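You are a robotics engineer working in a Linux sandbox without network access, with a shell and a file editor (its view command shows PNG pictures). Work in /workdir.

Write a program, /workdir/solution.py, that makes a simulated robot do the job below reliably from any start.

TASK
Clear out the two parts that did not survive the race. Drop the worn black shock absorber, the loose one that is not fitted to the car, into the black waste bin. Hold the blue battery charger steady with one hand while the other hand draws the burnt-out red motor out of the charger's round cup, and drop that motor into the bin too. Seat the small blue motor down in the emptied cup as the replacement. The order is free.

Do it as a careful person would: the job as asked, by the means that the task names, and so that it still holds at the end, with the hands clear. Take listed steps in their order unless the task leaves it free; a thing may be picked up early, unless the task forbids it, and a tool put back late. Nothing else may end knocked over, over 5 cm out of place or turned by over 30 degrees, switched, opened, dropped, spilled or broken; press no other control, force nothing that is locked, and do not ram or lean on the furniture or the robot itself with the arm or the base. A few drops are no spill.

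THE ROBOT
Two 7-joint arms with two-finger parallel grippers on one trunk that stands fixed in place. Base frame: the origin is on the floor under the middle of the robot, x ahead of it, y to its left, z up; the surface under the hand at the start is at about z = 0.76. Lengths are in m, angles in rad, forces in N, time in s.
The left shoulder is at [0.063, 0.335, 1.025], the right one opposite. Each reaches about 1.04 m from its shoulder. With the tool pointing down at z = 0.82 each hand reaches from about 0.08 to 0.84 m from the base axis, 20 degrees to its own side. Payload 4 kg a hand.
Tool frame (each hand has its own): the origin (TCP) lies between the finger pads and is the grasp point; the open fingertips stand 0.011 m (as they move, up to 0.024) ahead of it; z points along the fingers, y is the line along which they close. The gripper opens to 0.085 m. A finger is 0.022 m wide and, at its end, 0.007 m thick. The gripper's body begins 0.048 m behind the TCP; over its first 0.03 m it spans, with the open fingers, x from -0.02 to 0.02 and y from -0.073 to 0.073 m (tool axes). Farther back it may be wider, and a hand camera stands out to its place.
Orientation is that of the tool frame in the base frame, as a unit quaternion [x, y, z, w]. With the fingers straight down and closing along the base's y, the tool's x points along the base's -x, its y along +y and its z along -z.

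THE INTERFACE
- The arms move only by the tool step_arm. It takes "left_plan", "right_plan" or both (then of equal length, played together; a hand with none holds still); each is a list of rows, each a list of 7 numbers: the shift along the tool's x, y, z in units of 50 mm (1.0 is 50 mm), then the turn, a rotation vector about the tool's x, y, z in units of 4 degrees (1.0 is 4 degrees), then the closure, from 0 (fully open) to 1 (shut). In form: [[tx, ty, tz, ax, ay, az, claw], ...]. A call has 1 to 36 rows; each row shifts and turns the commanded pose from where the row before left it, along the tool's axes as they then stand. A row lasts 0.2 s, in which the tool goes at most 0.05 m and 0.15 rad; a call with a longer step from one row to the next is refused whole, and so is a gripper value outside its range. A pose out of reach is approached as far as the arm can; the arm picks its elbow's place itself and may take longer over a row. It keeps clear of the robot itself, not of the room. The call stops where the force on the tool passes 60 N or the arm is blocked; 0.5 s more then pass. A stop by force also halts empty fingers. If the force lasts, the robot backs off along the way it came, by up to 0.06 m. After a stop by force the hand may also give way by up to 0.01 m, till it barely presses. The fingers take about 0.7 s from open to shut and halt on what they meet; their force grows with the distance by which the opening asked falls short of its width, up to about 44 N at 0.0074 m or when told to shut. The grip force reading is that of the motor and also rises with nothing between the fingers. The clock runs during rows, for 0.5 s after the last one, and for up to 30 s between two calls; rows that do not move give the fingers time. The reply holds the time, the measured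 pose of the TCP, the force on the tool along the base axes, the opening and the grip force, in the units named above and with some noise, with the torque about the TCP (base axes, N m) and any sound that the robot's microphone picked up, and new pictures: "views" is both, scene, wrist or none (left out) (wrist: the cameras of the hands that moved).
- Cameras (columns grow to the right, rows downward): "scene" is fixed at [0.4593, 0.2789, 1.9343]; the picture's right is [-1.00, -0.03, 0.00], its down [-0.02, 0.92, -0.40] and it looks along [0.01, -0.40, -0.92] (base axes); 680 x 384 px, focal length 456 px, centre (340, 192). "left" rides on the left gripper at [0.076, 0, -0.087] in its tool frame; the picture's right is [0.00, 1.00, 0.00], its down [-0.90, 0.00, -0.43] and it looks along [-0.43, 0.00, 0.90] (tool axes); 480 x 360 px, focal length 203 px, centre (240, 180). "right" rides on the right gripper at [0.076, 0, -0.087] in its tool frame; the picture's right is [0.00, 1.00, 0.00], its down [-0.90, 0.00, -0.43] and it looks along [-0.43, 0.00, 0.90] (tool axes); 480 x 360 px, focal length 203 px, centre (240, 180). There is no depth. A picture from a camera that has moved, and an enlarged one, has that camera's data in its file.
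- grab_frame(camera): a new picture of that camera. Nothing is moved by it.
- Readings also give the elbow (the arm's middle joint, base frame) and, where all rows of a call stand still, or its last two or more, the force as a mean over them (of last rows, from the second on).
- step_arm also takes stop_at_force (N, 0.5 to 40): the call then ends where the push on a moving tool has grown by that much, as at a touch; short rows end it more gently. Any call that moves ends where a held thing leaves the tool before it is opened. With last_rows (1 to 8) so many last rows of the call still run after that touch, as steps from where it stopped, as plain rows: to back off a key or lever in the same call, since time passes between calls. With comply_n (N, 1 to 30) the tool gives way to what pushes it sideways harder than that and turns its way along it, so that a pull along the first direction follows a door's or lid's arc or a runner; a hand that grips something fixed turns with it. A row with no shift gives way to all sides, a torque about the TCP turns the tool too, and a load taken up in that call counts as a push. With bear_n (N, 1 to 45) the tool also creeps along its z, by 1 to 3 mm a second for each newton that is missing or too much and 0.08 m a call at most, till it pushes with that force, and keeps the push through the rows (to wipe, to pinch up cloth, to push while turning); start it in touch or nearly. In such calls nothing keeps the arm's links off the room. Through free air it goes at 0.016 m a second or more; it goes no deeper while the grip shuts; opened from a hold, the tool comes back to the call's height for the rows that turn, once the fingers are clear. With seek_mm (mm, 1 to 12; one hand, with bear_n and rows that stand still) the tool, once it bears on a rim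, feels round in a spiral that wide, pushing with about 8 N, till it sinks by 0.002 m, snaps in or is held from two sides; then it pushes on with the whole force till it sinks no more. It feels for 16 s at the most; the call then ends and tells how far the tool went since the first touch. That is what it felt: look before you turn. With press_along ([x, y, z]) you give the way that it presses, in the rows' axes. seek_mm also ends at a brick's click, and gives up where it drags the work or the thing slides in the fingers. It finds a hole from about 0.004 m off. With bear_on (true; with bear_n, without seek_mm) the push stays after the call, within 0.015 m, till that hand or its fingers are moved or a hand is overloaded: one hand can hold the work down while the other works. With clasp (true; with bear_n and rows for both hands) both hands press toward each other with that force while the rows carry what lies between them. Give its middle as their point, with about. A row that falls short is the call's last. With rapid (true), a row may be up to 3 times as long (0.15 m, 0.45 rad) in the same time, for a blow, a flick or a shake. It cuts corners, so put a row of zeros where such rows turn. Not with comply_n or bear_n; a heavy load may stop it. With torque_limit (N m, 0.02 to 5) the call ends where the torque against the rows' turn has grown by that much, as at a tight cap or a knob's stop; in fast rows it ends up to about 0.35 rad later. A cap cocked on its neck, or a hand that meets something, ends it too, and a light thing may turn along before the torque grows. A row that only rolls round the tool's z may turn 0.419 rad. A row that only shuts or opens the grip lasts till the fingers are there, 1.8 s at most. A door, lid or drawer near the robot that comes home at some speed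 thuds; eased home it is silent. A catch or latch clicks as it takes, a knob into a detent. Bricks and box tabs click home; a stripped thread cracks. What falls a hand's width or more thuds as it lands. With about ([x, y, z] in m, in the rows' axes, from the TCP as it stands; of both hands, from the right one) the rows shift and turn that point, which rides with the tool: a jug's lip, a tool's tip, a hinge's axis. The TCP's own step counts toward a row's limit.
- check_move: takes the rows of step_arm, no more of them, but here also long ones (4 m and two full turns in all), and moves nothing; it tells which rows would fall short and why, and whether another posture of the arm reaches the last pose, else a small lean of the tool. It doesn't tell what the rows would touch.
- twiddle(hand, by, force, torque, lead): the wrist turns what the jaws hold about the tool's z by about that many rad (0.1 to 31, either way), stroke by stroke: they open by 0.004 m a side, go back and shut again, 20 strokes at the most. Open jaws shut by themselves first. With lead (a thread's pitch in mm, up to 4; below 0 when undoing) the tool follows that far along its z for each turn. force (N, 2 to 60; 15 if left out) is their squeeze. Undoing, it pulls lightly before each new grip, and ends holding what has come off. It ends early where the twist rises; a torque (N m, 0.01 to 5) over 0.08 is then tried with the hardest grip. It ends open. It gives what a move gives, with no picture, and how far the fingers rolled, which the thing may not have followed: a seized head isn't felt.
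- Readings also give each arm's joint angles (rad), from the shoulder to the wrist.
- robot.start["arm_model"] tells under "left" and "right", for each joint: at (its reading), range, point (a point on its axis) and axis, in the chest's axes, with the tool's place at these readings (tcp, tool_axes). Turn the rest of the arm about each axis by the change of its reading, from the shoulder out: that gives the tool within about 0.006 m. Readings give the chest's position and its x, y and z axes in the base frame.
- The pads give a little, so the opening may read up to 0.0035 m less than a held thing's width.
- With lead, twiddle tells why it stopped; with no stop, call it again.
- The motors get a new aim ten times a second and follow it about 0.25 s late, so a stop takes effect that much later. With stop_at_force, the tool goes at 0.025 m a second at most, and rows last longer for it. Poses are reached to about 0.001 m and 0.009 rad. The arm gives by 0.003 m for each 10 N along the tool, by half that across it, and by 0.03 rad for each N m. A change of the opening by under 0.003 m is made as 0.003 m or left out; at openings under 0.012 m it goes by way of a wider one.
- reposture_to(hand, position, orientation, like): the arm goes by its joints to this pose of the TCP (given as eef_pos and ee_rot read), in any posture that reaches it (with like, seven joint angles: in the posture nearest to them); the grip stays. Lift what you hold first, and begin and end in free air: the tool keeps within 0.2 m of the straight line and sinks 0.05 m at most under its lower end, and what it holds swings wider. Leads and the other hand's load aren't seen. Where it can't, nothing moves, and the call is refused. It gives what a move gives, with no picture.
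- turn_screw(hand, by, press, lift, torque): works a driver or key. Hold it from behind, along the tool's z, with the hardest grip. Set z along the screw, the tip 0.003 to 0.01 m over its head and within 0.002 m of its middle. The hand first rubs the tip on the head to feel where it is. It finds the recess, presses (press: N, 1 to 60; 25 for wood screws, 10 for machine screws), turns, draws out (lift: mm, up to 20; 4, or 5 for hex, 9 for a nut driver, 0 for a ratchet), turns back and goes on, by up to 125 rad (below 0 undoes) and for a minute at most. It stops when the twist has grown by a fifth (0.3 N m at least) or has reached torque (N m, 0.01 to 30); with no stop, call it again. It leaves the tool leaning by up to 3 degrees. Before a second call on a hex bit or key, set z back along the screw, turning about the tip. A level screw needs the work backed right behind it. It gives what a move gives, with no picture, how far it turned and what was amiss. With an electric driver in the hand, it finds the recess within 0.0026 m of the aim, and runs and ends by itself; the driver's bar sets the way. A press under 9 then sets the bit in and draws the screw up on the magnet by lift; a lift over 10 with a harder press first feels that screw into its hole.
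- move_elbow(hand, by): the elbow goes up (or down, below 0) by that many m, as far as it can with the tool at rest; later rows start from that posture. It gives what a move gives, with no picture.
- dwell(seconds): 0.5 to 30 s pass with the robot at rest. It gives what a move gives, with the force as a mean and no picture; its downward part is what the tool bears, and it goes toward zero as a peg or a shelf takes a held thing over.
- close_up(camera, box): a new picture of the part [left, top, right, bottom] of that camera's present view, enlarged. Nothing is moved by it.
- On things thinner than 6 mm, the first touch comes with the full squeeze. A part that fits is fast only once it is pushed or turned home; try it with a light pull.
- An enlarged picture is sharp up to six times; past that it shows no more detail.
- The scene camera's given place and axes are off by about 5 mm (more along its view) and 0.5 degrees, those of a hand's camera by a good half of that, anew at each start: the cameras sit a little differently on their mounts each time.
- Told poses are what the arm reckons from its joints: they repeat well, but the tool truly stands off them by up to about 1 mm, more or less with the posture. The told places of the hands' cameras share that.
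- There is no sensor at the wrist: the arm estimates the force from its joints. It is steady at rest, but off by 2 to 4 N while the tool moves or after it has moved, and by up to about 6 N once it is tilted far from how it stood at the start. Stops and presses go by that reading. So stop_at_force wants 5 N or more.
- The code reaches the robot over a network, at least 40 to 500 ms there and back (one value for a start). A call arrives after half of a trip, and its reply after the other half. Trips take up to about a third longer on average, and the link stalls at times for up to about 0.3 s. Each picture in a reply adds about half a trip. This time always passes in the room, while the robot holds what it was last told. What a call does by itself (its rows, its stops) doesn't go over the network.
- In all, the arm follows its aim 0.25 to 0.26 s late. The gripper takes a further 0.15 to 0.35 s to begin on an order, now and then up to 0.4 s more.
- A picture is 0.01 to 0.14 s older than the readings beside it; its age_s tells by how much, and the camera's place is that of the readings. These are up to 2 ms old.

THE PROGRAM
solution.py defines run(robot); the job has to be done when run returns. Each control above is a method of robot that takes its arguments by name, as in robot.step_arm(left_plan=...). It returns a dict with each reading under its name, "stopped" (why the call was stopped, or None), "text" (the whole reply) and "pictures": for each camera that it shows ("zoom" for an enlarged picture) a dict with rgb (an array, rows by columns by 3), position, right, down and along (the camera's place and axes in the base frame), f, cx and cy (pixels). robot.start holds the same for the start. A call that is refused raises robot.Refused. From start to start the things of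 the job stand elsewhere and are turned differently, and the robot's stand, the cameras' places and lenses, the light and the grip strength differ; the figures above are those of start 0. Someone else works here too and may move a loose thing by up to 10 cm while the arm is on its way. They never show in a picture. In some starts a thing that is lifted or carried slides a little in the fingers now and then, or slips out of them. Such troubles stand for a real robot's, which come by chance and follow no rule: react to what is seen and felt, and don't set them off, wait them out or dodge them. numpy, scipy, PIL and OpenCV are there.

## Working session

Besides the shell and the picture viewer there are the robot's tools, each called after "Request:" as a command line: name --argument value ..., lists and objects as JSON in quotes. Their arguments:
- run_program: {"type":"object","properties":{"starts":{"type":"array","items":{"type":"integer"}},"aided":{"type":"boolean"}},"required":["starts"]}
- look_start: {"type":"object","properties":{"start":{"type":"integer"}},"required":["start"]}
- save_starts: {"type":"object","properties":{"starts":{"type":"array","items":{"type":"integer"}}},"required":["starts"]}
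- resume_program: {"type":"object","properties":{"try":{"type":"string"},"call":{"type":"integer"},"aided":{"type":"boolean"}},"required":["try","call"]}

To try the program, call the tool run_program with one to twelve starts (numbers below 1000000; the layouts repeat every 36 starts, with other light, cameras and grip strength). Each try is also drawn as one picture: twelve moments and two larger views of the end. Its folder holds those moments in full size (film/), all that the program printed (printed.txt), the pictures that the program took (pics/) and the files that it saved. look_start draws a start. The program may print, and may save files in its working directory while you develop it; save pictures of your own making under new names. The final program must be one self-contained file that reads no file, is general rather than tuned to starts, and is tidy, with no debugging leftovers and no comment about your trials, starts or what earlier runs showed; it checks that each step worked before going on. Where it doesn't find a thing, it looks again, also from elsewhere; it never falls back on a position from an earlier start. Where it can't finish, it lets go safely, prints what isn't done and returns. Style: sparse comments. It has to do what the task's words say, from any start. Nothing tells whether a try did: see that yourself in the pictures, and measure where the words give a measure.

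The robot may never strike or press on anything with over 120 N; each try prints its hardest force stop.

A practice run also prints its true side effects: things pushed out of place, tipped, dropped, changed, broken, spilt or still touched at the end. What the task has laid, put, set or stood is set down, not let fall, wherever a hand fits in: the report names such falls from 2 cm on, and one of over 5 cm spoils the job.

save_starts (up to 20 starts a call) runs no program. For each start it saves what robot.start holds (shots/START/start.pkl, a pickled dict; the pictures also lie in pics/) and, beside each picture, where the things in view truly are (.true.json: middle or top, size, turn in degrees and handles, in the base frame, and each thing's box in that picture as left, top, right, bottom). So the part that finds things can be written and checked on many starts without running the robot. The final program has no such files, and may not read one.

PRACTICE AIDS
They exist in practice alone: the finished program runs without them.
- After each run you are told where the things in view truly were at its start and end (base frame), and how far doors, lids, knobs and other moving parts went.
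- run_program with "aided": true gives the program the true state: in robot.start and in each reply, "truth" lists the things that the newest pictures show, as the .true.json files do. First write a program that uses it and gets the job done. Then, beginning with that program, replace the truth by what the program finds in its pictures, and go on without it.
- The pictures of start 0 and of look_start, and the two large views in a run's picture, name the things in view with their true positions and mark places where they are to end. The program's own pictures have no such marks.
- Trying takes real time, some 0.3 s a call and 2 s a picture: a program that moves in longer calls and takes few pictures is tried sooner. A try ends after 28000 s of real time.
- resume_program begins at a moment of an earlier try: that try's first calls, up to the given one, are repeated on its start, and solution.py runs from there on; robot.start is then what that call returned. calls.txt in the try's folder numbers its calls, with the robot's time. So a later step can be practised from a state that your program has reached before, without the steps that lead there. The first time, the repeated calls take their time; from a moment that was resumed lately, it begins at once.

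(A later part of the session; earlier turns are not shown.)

```bash
cd /workdir; sed -n 1,520p solution.py
```

```text
"""Bins the worn shock absorber and the red motor, and seats the blue motor in the charger's cup."""
import contextlib
import itertools

import cv2
import numpy as np
from scipy.sparse.csgraph import connected_components, dijkstra
from scipy.spatial.transform import Rotation

HANDS = ("left", "right")
UP = np.array([0.0, 0.0, 1.0])
TABLE_Z, BOARD_Z, PLATE_Z = 0.76, 0.773, 0.765
OPEN = 0.085
CAMERA = np.array([0.076, 0.0, -0.087])
NAMES = {"red": "red motor", "blue": "blue motor", "shock": "shock absorber", "bin": "waste bin",
         "charger": "charger", "bench": "bench"}

BIN_RADIUS, BIN_FOOT_RADIUS, BIN_TOP = 0.12, 0.097, 1.03
MOTOR_RADIUS, MOTOR_CAN, MOTOR_SHAFT = 0.018, 0.05, 0.066
SHOCK_RADIUS, SHOCK_LENGTH = 0.008, 0.061

# The charger, in its own frame.
DECK_Z, CUP_FLOOR_Z, CUP_RIM_Z, TRAY_RIM_Z = 0.8, 0.802, 0.82, 0.812
DECK = (-0.085, 0.085, -0.075, 0.075)
CUP, DIAL, KEY = np.array([[0.055, -0.022], [-0.045, -0.055], [0.005, -0.056]])
TRAY_WALLS = ((-0.075, 0.075, 0.008, 0.012), (-0.075, 0.075, 0.064, 0.068),
              (-0.075, -0.071, 0.008, 0.068), (0.071, 0.075, 0.008, 0.068))

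# The bench, from the middle of its pit board. Solids are (x0, x1, y0, y1, top).
TABLE = (-0.71, 0.13, -1.5, 0.585)
BOARD, PLATE, BOARD_YAW = (-0.13, 0.13, -0.164, 0.164), (-0.333, 0.1, -0.515, -0.182), 0.038
# The ends of each edge of the dark mat under the car, and the direction of its lighter side.
MAT_EDGES = np.array([[(-0.255, -0.1785), (-0.11, -0.17), (0, 1)], [(-0.11, -0.17), (0.02, -0.1682), (0, 1)],
                      [(-0.2668, -0.184), (-0.268, -0.21), (-1, 0)], [(0.0342, -0.184), (0.0342, -0.24), (1, 0)]])
CALIPER = ((-0.005, 0.06, -0.11, -0.03, 0.812), (-0.04, 0.0, -0.052, -0.022, 0.806), (-0.069, -0.04, -0.035, -0.011, 0.806))
FIXTURES = (
    (-0.046, 0.126, 0.191, 0.596, 1.06),  # drawer cabinet
    (0.054, 0.128, -0.136, 0.042, 0.83), (0.07, 0.112, -0.136, 0.042, 0.95),  # tool stand
    (-0.032, 0.015, -0.136, -0.07, 0.78),  # small parts
    (-0.275, -0.205, -0.43, -0.24, 0.826), (-0.012, 0.06, -0.452, -0.262, 0.826),  # car
    (-0.315, 0.065, -0.39, -0.28, 0.864), (-0.21, 0.0, -0.42, -0.25, 0.79),
    (-0.075, 0.04, -0.63, -0.57, 1.03), (-0.158, -0.112, -0.63, -0.585, 0.872),  # bottles
    (-0.25, -0.19, -0.632, -0.572, 0.82), (-0.41, -0.29, -0.72, -0.568, 0.784),  # cup, packs
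    (-0.68, -0.465, -0.718, -0.548, 0.785), (-0.7, 0.13, -1.5, -0.74, 0.9),  # scale, far tools
    (-0.335, -0.195, 0.222, 0.365, 0.793), (-0.425, -0.36, 0.195, 0.428, 0.777),  # sponge, brush
    (-0.365, -0.115, 0.405, 0.59, 0.764),  # cloth
)
LAMP_RING = (-0.068, -0.446, 0.11, 1.225, 1.265)
LAMP_ARM = ((0.06, -0.56, 0.77), (0.088, -0.601, 1.056), (0.2, -0.471, 1.27), (0.03, -0.455, 1.25))


def unit(v):
    return v / np.linalg.norm(v, axis=-1, keepdims=True)


def turn(axis, angle):
    return Rotation.from_rotvec(np.multiply.outer(angle, axis)).as_matrix()


def heading(angle):
    return np.stack([np.cos(angle), np.sin(angle), np.zeros_like(angle)], -1)


def leaning(azimuth, tilt, roll=0.0):
    """Tool axes with the fingers tilted from straight down toward the azimuth, camera outward."""
    return turn(UP, azimuth) @ turn([0, -1, 0], tilt) @ np.diag([1.0, -1, -1]) @ turn(UP, roll)


def upright(x, y, z, yaw=0.0):
    """A pose is a position and a rotation."""
    return np.array([x, y, z]), turn(UP, yaw)


def yaw_of(pose):
    return np.arctan2(pose[1][1, 0], pose[1][0, 0])


def placed(pose, xy):
    return np.asarray(xy) @ pose[1][:2, :2].T + pose[0][:2]


def local(pose, points):
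    return (points[..., :2] - pose[0][:2]) @ pose[1][:2, :2]


def ramp(x, zero, one):
    return np.clip((x - zero) / (one - zero), 0, 1)


def grid(*ranges):
    return [g.ravel() for g in np.meshgrid(*ranges, indexing="ij")]


def within(rect, xy, margin=0.0):
    x, y = xy[..., 0], xy[..., 1]
    return (x > rect[0] - margin) & (x < rect[1] + margin) & (y > rect[2] - margin) & (y < rect[3] + margin)


def box(pose, x0, x1, y0, y1, top, bottom=0.7):
    middle = placed(pose, [(x0 + x1) / 2, (y0 + y1) / 2])
    return [*middle, yaw_of(pose), (x1 - x0) / 2, (y1 - y0) / 2, 0.0, bottom, top]


def post(xy, radius, top, bottom=0.7):
    return [xy[0], xy[1], 0.0, 0.0, 0.0, radius, bottom, top]


def distance_to(solids, points):
    """Distance from each point to the nearest of the upright boxes, posts and tubes (radius below 0)."""
    x, y, z = (np.ascontiguousarray(points[..., i], np.float32) for i in range(3))
    nearest = np.full(x.shape, 9.0, np.float32)
    for cx, cy, yaw, hx, hy, radius, bottom, top in np.asarray(solids, np.float32):
        c, s, dx, dy = np.cos(yaw), np.sin(yaw), x - cx, y - cy
        u, v = np.abs(c * dx + s * dy) - hx, np.abs(c * dy - s * dx) - hy
        side = np.sqrt(np.maximum(u, 0) ** 2 + np.maximum(v, 0) ** 2) + np.minimum(np.maximum(u, v), 0) - abs(radius)
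        side = side if radius >= 0 else np.abs(side) - 0.012
        over = np.maximum(z - top, bottom - z)
        outside = np.sqrt(np.maximum(side, 0) ** 2 + np.maximum(over, 0) ** 2)
        np.minimum(nearest, outside + np.minimum(np.maximum(side, over), 0), out=nearest)
    return nearest


def board_of(bench):
    return bench[0], bench[1] @ turn(UP, BOARD_YAW)


def bench_solids(pose):
    board = np.add(BOARD, [-0.002, 0.002, -0.002, 0.002])
    solids = [box(pose, *TABLE, TABLE_Z), box(board_of(pose), *board, BOARD_Z), box(board_of(pose), *PLATE, PLATE_Z)]
    solids += [box(pose, *fixture) for fixture in FIXTURES + CALIPER]
    solids.append(post(placed(pose, LAMP_RING[:2]), LAMP_RING[2], LAMP_RING[4], LAMP_RING[3]))
    for a, b in itertools.pairwise(np.array(LAMP_ARM)):
        solids += [post(placed(pose, p[:2]), 0.03, p[2] + 0.03, p[2] - 0.03) for p in np.linspace(a, b, 6)[1:]]
    return solids


def bin_solids(pose):
    return [post(pose[0], BIN_RADIUS + 0.004, BIN_TOP, 0.88), post(pose[0], 0.112, 0.88, 0.82), post(pose[0], 0.104, 0.82)]


def bin_wall_solids(pose):
    return [post(pose[0], -0.117, BIN_TOP + 0.005, 0.97), post(pose[0], -0.112, 0.97, 0.9), post(pose[0], -0.106, 0.9)]


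def charger_solids(pose):
    return [box(pose, *DECK, DECK_Z), *(box(pose, *wall, TRAY_RIM_Z) for wall in TRAY_WALLS),
            post(placed(pose, CUP), 0.024, CUP_RIM_Z), post(placed(pose, DIAL), 0.014, 0.82),
            post(placed(pose, KEY), 0.012, 0.81)]


def motor_solids(pose):
    base, axis = pose[0], pose[1][:, 2]
    if axis[2] > 0.95:
        return [post(base, MOTOR_RADIUS, base[2] + MOTOR_CAN), post(base, 0.005, base[2] + MOTOR_SHAFT)]
    level, run = upright(*base, np.arctan2(axis[1], axis[0])), np.hypot(*axis[:2])
    top = base[2] + MOTOR_RADIUS * run + max(0, axis[2]) * MOTOR_CAN
    return [box(level, 0, MOTOR_CAN * run, -MOTOR_RADIUS, MOTOR_RADIUS, top - 0.008),
            box(level, 0, MOTOR_CAN * run, -0.012, 0.012, top)]


def shock_solids(pose):
    return [post(pose[0] + pose[1][:, 2] * along, radius, pose[0][2] + radius) for along, radius in
            ((-0.027, 0.003), (-0.016, 0.008), (-0.008, 0.007), (0, 0.007), (0.008, 0.007), (0.014, 0.007), (0.027, 0.003))]


SOLIDS = {"bench": bench_solids, "bin": bin_solids, "charger": charger_solids,
          "red": motor_solids, "blue": motor_solids, "shock": shock_solids}


def tip_reach(width):
    """How far the fingertips stand ahead of the TCP at this opening."""
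    return np.sqrt(0.0575 ** 2 - (0.037 - (OPEN - width) / 2) ** 2) - 0.033


def hand_balls(width):
    """The hand as balls (x, y, z, radius, wanted clearance) in the tool frame."""
    half, tip, swing = width / 2, tip_reach(width), 0.8 * (1 - width / OPEN)
    knuckle = np.array([0.0306 + 0.0315 * np.cos(swing), -0.092 + 0.0315 * np.sin(swing)])
    joint = np.array([half + 0.024, tip - 0.052])
    finger = [(x, half + 0.004, tip - back, 0.004, 0.0) for x in (-0.007, 0.007) for back in (0.004, 0.014)]
    finger += [(x, half + 0.007, tip - 0.028, 0.008, 0.002) for x in (-0.005, 0.005)]
    finger += [(0, half + 0.011, tip - 0.046, 0.014, 0.003), (0, 0.02, -0.072, 0.025, 0.004)]
    finger += [(0, *p, 0.011, 0.004) for p in (joint, (joint + knuckle) / 2, knuckle)]
    balls = finger + [(x, -y, z, r, c) for x, y, z, r, c in finger]
    balls += [(0, 0, z, 0.042, 0.008) for z in (-0.127, -0.165, -0.2, -0.235, -0.27)]
    balls += [(-0.04, 0, -0.102, 0.025, 0.006), (0.081, 0, -0.101, 0.022, 0.006)]
    balls += [(0.064, y, -0.156, 0.021, 0.008) for y in (-0.03, 0, 0.03)]
    return np.array(balls)


class Arm:
    """Kinematics of one arm, for many postures at once."""

    def __init__(self, model, chest, axes):
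        self.at, self.limits = np.array(model["at"]), np.array(model["range"])
        self.points = np.array(model["point"]) @ axes + chest
        self.axes = unit(np.array(model["axis"]) @ axes)
        self.tcp = np.array(model["tcp"]) @ axes + chest
        self.tool = Rotation.from_matrix((np.array(model["tool_axes"]) @ axes).T).as_matrix()
        self.skew = np.cross(np.eye(3)[None], self.axes[:, None])
        self.shoulder = self.points[1]

    def forward(self, q):
        """TCP, tool axes, joint points and joint axes."""
        angle = (np.atleast_2d(q) - self.at)[..., None, None]
        spins = np.eye(3) + np.sin(angle) * self.skew + (1 - np.cos(angle)) * (self.skew @ self.skew)
        points, axes = np.empty((2, len(angle), 7, 3))
        points[:, 0], axes[:, 0], frame = self.points[0], self.axes[0], spins[:, 0]
        for j in range(1, 7):
            points[:, j] = points[:, j - 1] + frame @ (self.points[j] - self.points[j - 1])
            axes[:, j] = frame @ self.axes[j]
            frame = frame @ spins[:, j]
        return points[:, 6] + frame @ (self.tcp - self.points[6]), frame @ self.tool, points, axes

    def inverse(self, q, position, rotation, rounds, damping=1e-5):
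        """Least joint motion from q toward the poses, as the robot does it; also tells which are reached."""
        for done in range(rounds + 1):
            p, r, points, axes = self.forward(q)
            twist = Rotation.from_matrix(rotation @ r.transpose(0, 2, 1)).as_rotvec()
            error = np.hstack([position - p, twist])
            if done == rounds:
                return q, (np.linalg.norm(error[:, :3], axis=1) < 0.001) & (np.linalg.norm(twist, axis=1) < 0.01)
            jt = np.concatenate([np.cross(axes, p[:, None] - points), axes], 2)
            step = (jt @ np.linalg.solve(jt.transpose(0, 2, 1) @ jt + damping * np.eye(6), error[..., None]))[..., 0]
            step *= np.minimum(1, 0.5 / (np.abs(step).max(1, keepdims=True) + 1e-9))
            q = np.clip(q + step, *self.limits.T)

    def postures(self, position, rotation, swivels=(-0.8, 0.0, 0.8)):
        """Elbow-up postures that reach the poses, and the index of the pose that each belongs to."""
        wrist = position - 0.31 * rotation[:, :, 2] - self.shoulder
        span = np.linalg.norm(wrist, axis=1)
        near = np.flatnonzero((span < 0.732) & (span > 0.26))
        if not len(near):
            return np.empty((0, 7)), near
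        index = np.repeat(near, 2 * len(swivels))
        swivel = np.tile(np.repeat(swivels, 2), len(near))
        wrist, span = wrist[index], span[index]
        line = wrist / span[:, None]
        side = unit(np.cross(line, UP))
        out = np.cross(side, line) * np.cos(swivel)[:, None] + side * np.sin(swivel)[:, None]
        along = (0.4208 ** 2 - 0.3143 ** 2 + span ** 2) / (2 * span)
        elbow = line * along[:, None] + out * np.sqrt(0.4208 ** 2 - along ** 2)[:, None]
        q = np.tile([0.0, 0.6, 0.0, 1.0, 0.0, 1.0, 0.0], (len(index), 1))
        q[1::2, 5] = -1.0
        links = (unit(elbow), unit(wrist - elbow), rotation[index, :, 2])
        for j, link in zip((0, 2, 4), links):
            for k in (j, j + 1):
                _, r, points, axes = self.forward(q)
                now = r[:, :, 2] if j == 4 else points[:, j + 3] - points[:, j + 1]
                q[:, k] += angle_about(axes[:, k], now, link)
        _, r, _, axes = self.forward(q)
        q[:, 6] += angle_about(axes[:, 6], r[:, :, 0], rotation[index, :, 0])
        q = np.clip((q + np.pi) % (2 * np.pi) - np.pi, *self.limits.T)
        q, reached = self.inverse(q, position[index], rotation[index], 5, 1e-4)
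        return q[reached], index[reached]

    def follow(self, q, positions, rotations):
        """Postures (posture, step, joint) along tool paths, and which paths can be followed."""
        trail, good = [], np.ones(len(q), bool)
        for k in range(positions.shape[1]):
            after, reached = self.inverse(q, positions[:, k], rotations[:, k], 2)
            good &= reached & (np.abs(after - q).max(1) < 0.45)
            q = after
            trail.append(q)
        return np.stack(trail, 1), good

    def slack(self, q):
        """Distance from the nearest joint limit."""
        return np.minimum(q - self.limits[:, 0], self.limits[:, 1] - q).min(-1)

    def body(self, q, balls):
        """Centres, radii and wanted clearances of the balls that stand for the arm and its hand."""
        p, r, points, _ = self.forward(q)
        shoulder, elbow, wrist = points[:, 1, None], points[:, 3, None], points[:, 5, None]
        upper = shoulder + (elbow - shoulder) * np.linspace(0.2, 1, 8)[:, None]
        fore = elbow + (wrist - elbow) * np.linspace(0.15, 1, 7)[:, None]
        hand = p[:, None] + balls[:, :3] @ r.transpose(0, 2, 1)
        radii = np.r_[[0.053] * 6, 0.058, 0.066, 0.056, [0.046] * 4, 0.05, 0.056, balls[:, 3]]
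        return np.concatenate([upper, fore, hand], 1), radii, np.r_[[0.012] * 15, balls[:, 4]]


def angle_about(axis, a, b):
    a, b = (v - axis * (v * axis).sum(-1, keepdims=True) for v in (a, b))
    return np.arctan2((np.cross(a, b) * axis).sum(-1), (a * b).sum(-1))


def gap_between(centres, radii, other, other_radii):
    """Least distance between each of many sets of balls and one other set."""
    a, b = centres.astype(np.float32), other.astype(np.float32)
    square = (a * a).sum(-1)[..., None] + (b * b).sum(-1) - 2 * a @ b.T
    return ((np.sqrt(np.maximum(square, 0)) - other_radii.astype(np.float32)).min(-1) - radii).min(-1)


class Trouble(Exception):
    """A step that did not work; it may be tried anew."""


class NoWay(Trouble):
    """No clear move was found, and none was made."""


class Missing(Trouble):
    """A thing was searched for in vain."""


class Upset(Trouble):
    """The thing was moved, or has slipped out of the fingers."""


def other(hand):
    return HANDS[hand == "left"]


def between(p0, r0, p1, r1, shares):
    """Poses (pose, step) at these shares of the straight way from one pose to another."""
    p0, p1 = np.broadcast_arrays(np.atleast_2d(p0), np.atleast_2d(p1))
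    r0, r1 = (np.array(np.broadcast_to(r, (len(p0), 3, 3))) for r in (r0, r1))
    twist = Rotation.from_matrix(r0.transpose(0, 2, 1) @ r1).as_rotvec()[:, None] * shares[:, None]
    turned = Rotation.from_rotvec(twist.reshape(-1, 3)).as_matrix().reshape(len(p0), -1, 3, 3)
    return p0[:, None] + (p1 - p0)[:, None] * shares[:, None], r0[:, None] @ turned


def joint_line(a, b):
    return np.linspace(a, b, int(np.max(np.abs(b - a) * [1, 1, 0.8, 0.8, 0.5, 0.5, 0.2]) / 0.025) + 2)


class Pilot:
    """Moves the arms clear of the room and of each other."""

    def __init__(self, robot):
        self.robot, self.state = robot, robot.start
        chest, axes = np.array(self.state["chest position"]), np.array(self.state["chest axes"])
        self.arms = {h: Arm(robot.start["arm_model"][h], chest, axes) for h in HANDS}
        self.aim = {h: self.pose(h) for h in HANDS}
        self.claw = dict.fromkeys(HANDS, 0.0)
        self.load = {h: np.empty((0, 5)) for h in HANDS}
        self.busy = None
        self.trunk = [post(self.arms[h].points[0], 0.045, 1.0) for h in HANDS]
        self.trunk += [post(chest[:2] - [0.08, 0], 0.05, 1.9), post(chest[:2] - [0.03, 0], 0.13, 1.9, 1.58)]
        self.random = np.random.default_rng(0)

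    def pose(self, hand):
        return np.array(self.state[hand + "_eef_pos"]), Rotation.from_quat(self.state[hand + "_ee_rot"]).as_matrix()

    def joints(self, hand):
        return np.array(self.state[hand + "_joint angles"])

    def width(self, hand):
        return float(np.clip(self.state[hand + "_width"], 0, OPEN))

    def force(self, hand):
        return np.array(self.state[hand + "_force"])

    def balls(self, hand):
        return np.vstack([hand_balls(self.width(hand)), self.load[hand]])

    def body(self, hand, q=None):
        return self.arms[hand].body(self.joints(hand) if q is None else q, self.balls(hand))

    def clearance(self, hand, q, solids, balls=None, both=None):
        """Room to spare in each posture. The other arm counts when it is busy, or as told."""
        flat = np.reshape(q, (-1, 7))
        centres, radii, wanted = self.arms[hand].body(flat, self.balls(hand) if balls is None else balls)
        spare = (distance_to(solids, centres) - radii - wanted).min(1)
        spare = np.minimum(spare, (distance_to(self.trunk, centres[:, 8:]) - radii[8:]).min(1) - 0.02)
        if self.busy == other(hand) if both is None else both:
            mate, mate_radii, _ = self.body(other(hand))
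            spare = np.minimum(spare, gap_between(centres, radii, mate[0], mate_radii) - 0.012)
        return spare.reshape(np.shape(q)[:-1])

    def call(self, tool, **arguments):
        try:
            reply = getattr(self.robot, tool)(**arguments)
        except self.robot.Refused as refusal:
            raise NoWay(f"{tool} was refused: {refusal}") from None
        if "left_eef_pos" in reply:
            self.state = reply
        return reply

    def rows(self, hand, positions, rotations, **options):
        """Steps through the poses, a row each. Returns why it stopped early, if it did."""
        for first in range(0, len(positions), 36):
            (p, r), plan = self.aim[hand], []
            for p1, r1 in zip(positions[first:first + 36], rotations[first:first + 36]):
                twist = np.degrees(Rotation.from_matrix(r.T @ r1).as_rotvec()) / 4
                plan.append([float(v) for v in (*(r.T @ (p1 - p) / 0.05), *twist, self.claw[hand])])
                p, r = p1, r1
            stopped = self.call("step_arm", **{hand + "_plan": plan}, views="none", **options)["stopped"]
            adrift = np.linalg.norm(self.pose(hand)[0] - p) > 0.003 and np.linalg.norm(self.force(hand)) < 8
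            short = "short" in self.state["text"]
            self.aim[hand] = self.pose(hand) if stopped or short or adrift or "bear_n" in options else (p, r)
            if stopped:
                return stopped
        return None

    def glide(self, hand, stations, pace=0.03, **options):
        """Straight moves through (position, rotation) stations, eased at their ends."""
        positions, rotations = [], []
        for (p0, r0), (p1, r1) in itertools.pairwise([self.aim[hand], *stations]):
            length = max(np.linalg.norm(p1 - p0) / pace, Rotation.from_matrix(r0.T @ r1).magnitude() / 0.11)
            count = int(1.3 * length) + 1
            shares = np.arange(1, count + 1) / count
            p, r = between(p0, r0, p1, r1, shares - 0.3 * np.sin(2 * np.pi * shares) / (2 * np.pi))
            positions += list(p[0])
            rotations += list(r[0])
        return self.rows(hand, positions, rotations, **options)

    def shift(self, hand, by, pace=0.03, **options):
        return self.glide(hand, [(self.aim[hand][0] + by, self.aim[hand][1])], pace, **options)

    def stay(self, hand, count=1, **options):
        return self.rows(hand, [self.aim[hand][0]] * count, [self.aim[hand][1]] * count, **options)

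    def grip(self, hand, width, rise=0.0):
        self.claw[hand], (p, r) = float(1 - width / OPEN), self.aim[hand]
        positions = [p, p, p + UP * rise] if rise else [p]
        self.rows(hand, positions, [r] * len(positions))
        return self.width(hand)

    def bear(self, hand, force, count=4, **options):
        down = [float(v) for v in self.aim[hand][1].T @ -UP]
        return self.stay(hand, count, bear_n=force, press_along=down, **options)

    def route(self, hand, goal, solids, both):
        """Joint-space corners of a clear way to the goal posture, or None."""
        arm, start = self.arms[hand], self.joints(hand)
        nodes = start + (goal - start) * self.random.uniform(0, 1, (900, 1))
        nodes += self.random.normal(size=nodes.shape) * self.random.uniform(0.05, 0.7, (900, 1))
        nodes[:, 1] -= self.random.uniform(0, 0.4, 900)
        nodes = nodes[arm.slack(nodes) > 0.1]
        room = self.clearance(hand, nodes, solids, both=both)
        ends = self.clearance(hand, [start, goal], solids, both=both)
        for margin in (0.035, 0.015, 0.0):
            corners = np.vstack([start, goal, nodes[room > margin + 0.01][:250]])
            cost = np.linalg.norm((corners[:, None] - corners) * [1, 1, 0.7, 0.7, 0.4, 0.4, 0.2], axis=2) + 0.15
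            tried = {}
            for _ in range(120):
                before = dijkstra(cost, indices=1, return_predecessors=True)[1]
                if before[0] < 0:
                    break
                way = [0]
                while way[-1] != 1:
                    way.append(before[way[-1]])
                for edge in itertools.pairwise(way):
                    if edge not in tried:
                        line = joint_line(*corners[list(edge)])
                        off = np.linalg.norm(line[:, None] - corners[:2], axis=2)
                        wanted = np.minimum(margin, (ends - 0.003 + 0.04 * off).min(1))
                        tried[edge] = np.all(self.clearance(hand, line, solids, both=both) >= wanted)
                    if not tried[edge]:
                        cost[edge] = cost[edge[::-1]] = 0
                        break
                else:
                    return corners[way]
        return None

    def swing(self, hand, a, b, depth=0):
        """Goes from posture a to b by the joints, in halves where that is too wide a move for one call."""
        p, r, _, _ = self.arms[hand].forward(np.linspace(a, b, 15))
        stray = np.linalg.norm(p - np.linspace(p[0], p[-1], 15), axis=1).max()
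        if depth == 4 or (stray < 0.1 and p[:, 2].min() > min(p[0, 2], p[-1, 2]) - 0.03):
            try:
                stopped = self.call("reposture_to", hand=hand, position=p[-1].tolist(), like=b.tolist(),
                                    orientation=Rotation.from_matrix(r[-1]).as_quat().tolist())["stopped"]
            except NoWay:
                if depth == 4:
                    raise
            else:
                self.aim[hand] = self.pose(hand) if stopped else (p[-1], r[-1])
                if stopped:
                    raise Trouble(f"the {hand} arm was stopped: {stopped}")
                return
        self.swing(hand, a, (a + b) / 2, depth + 1)
        self.swing(hand, (a + b) / 2, b, depth + 1)

    def travel(self, hand, goal, solids, then=()):
        """Goes to a posture through free air; the other arm makes way for that and for the postures in then."""
        ahead = np.reshape([goal, *then], (-1, 7))
        way = None
        if self.busy == other(hand) or self.clearance(hand, ahead, solids[:0], both=True).min() > 0.05:
            way = self.route(hand, goal, solids, True)
        if way is None and self.busy is None:
            way = self.route(hand, goal, solids, False)
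            if way is not None:
                swept = np.vstack([joint_line(a, b) for a, b in itertools.pairwise(way)] + [ahead])
                self.make_way(other(hand), swept, solids)
        if way is None:
            raise NoWay(f"there is no clear way for the {hand} arm")
        for a, b in itertools.pairwise(way):
            self.swing(hand, a, b)

    def make_way(self, hand, swept, solids):
        """Parks this arm, if it is in the way of the postures that the other one is going to pass."""
        mate, radii, _ = self.body(other(hand), swept[np.linspace(0, len(swept) - 1, 24).astype(int)])
        mate = mate.reshape(-1, 3), np.tile(radii, 24)
        if gap_between(*self.body(hand)[:2], *mate)[0] < 0.04:
            self.park(hand, solids, mate)

    def park(self, hand, solids, mate=None):
        """Raises the hand beside its shoulder, away from the other arm or from the balls in mate."""
        arm, side = self.arms[hand], 1 if hand == "left" else -1
        if mate is None:
            centres, radii, _ = self.body(other(hand))
            mate = centres[0], radii
        bearing, reach, height, spin, tilt = grid(side * np.radians(np.arange(-20, 121, 20)), [0.28, 0.38], [1.2, 1.3, 1.4],
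                                                  np.radians([-120, -60, 0, 60, 120]), [0, 0.6])
        spots = arm.shoulder * [1, 1, 0] + heading(bearing) * (reach + 0.3 * tilt)[:, None] + UP * height[:, None]
        q, _ = arm.postures(spots, leaning(bearing, tilt, spin), (0.0, -0.6 * side, 0.6 * side))
        room = np.minimum(gap_between(*self.body(hand, q)[:2], *mate), self.clearance(hand, q, solids, both=True))
        merit = 20 * np.minimum(room, 0.12) - np.linalg.norm((q - self.joints(hand)) * 0.5, axis=1)
        good = np.flatnonzero((room > 0.025) & (arm.slack(q) > 0.1))
        for share in np.linspace(0.2, 0.9, 6) if len(good) else ():
            midway = self.joints(hand) + (q[good] - self.joints(hand)) * share
            merit[good] += 25 * np.minimum(self.clearance(hand, midway, solids, both=True), 0)
        for k in good[np.argsort(-merit[good])][:40:8]:
            way = self.route(hand, q[k], solids, True)
            if way is not None:
                for a, b in itertools.pairwise(way):
                    self.swing(hand, a, b)
                return
```

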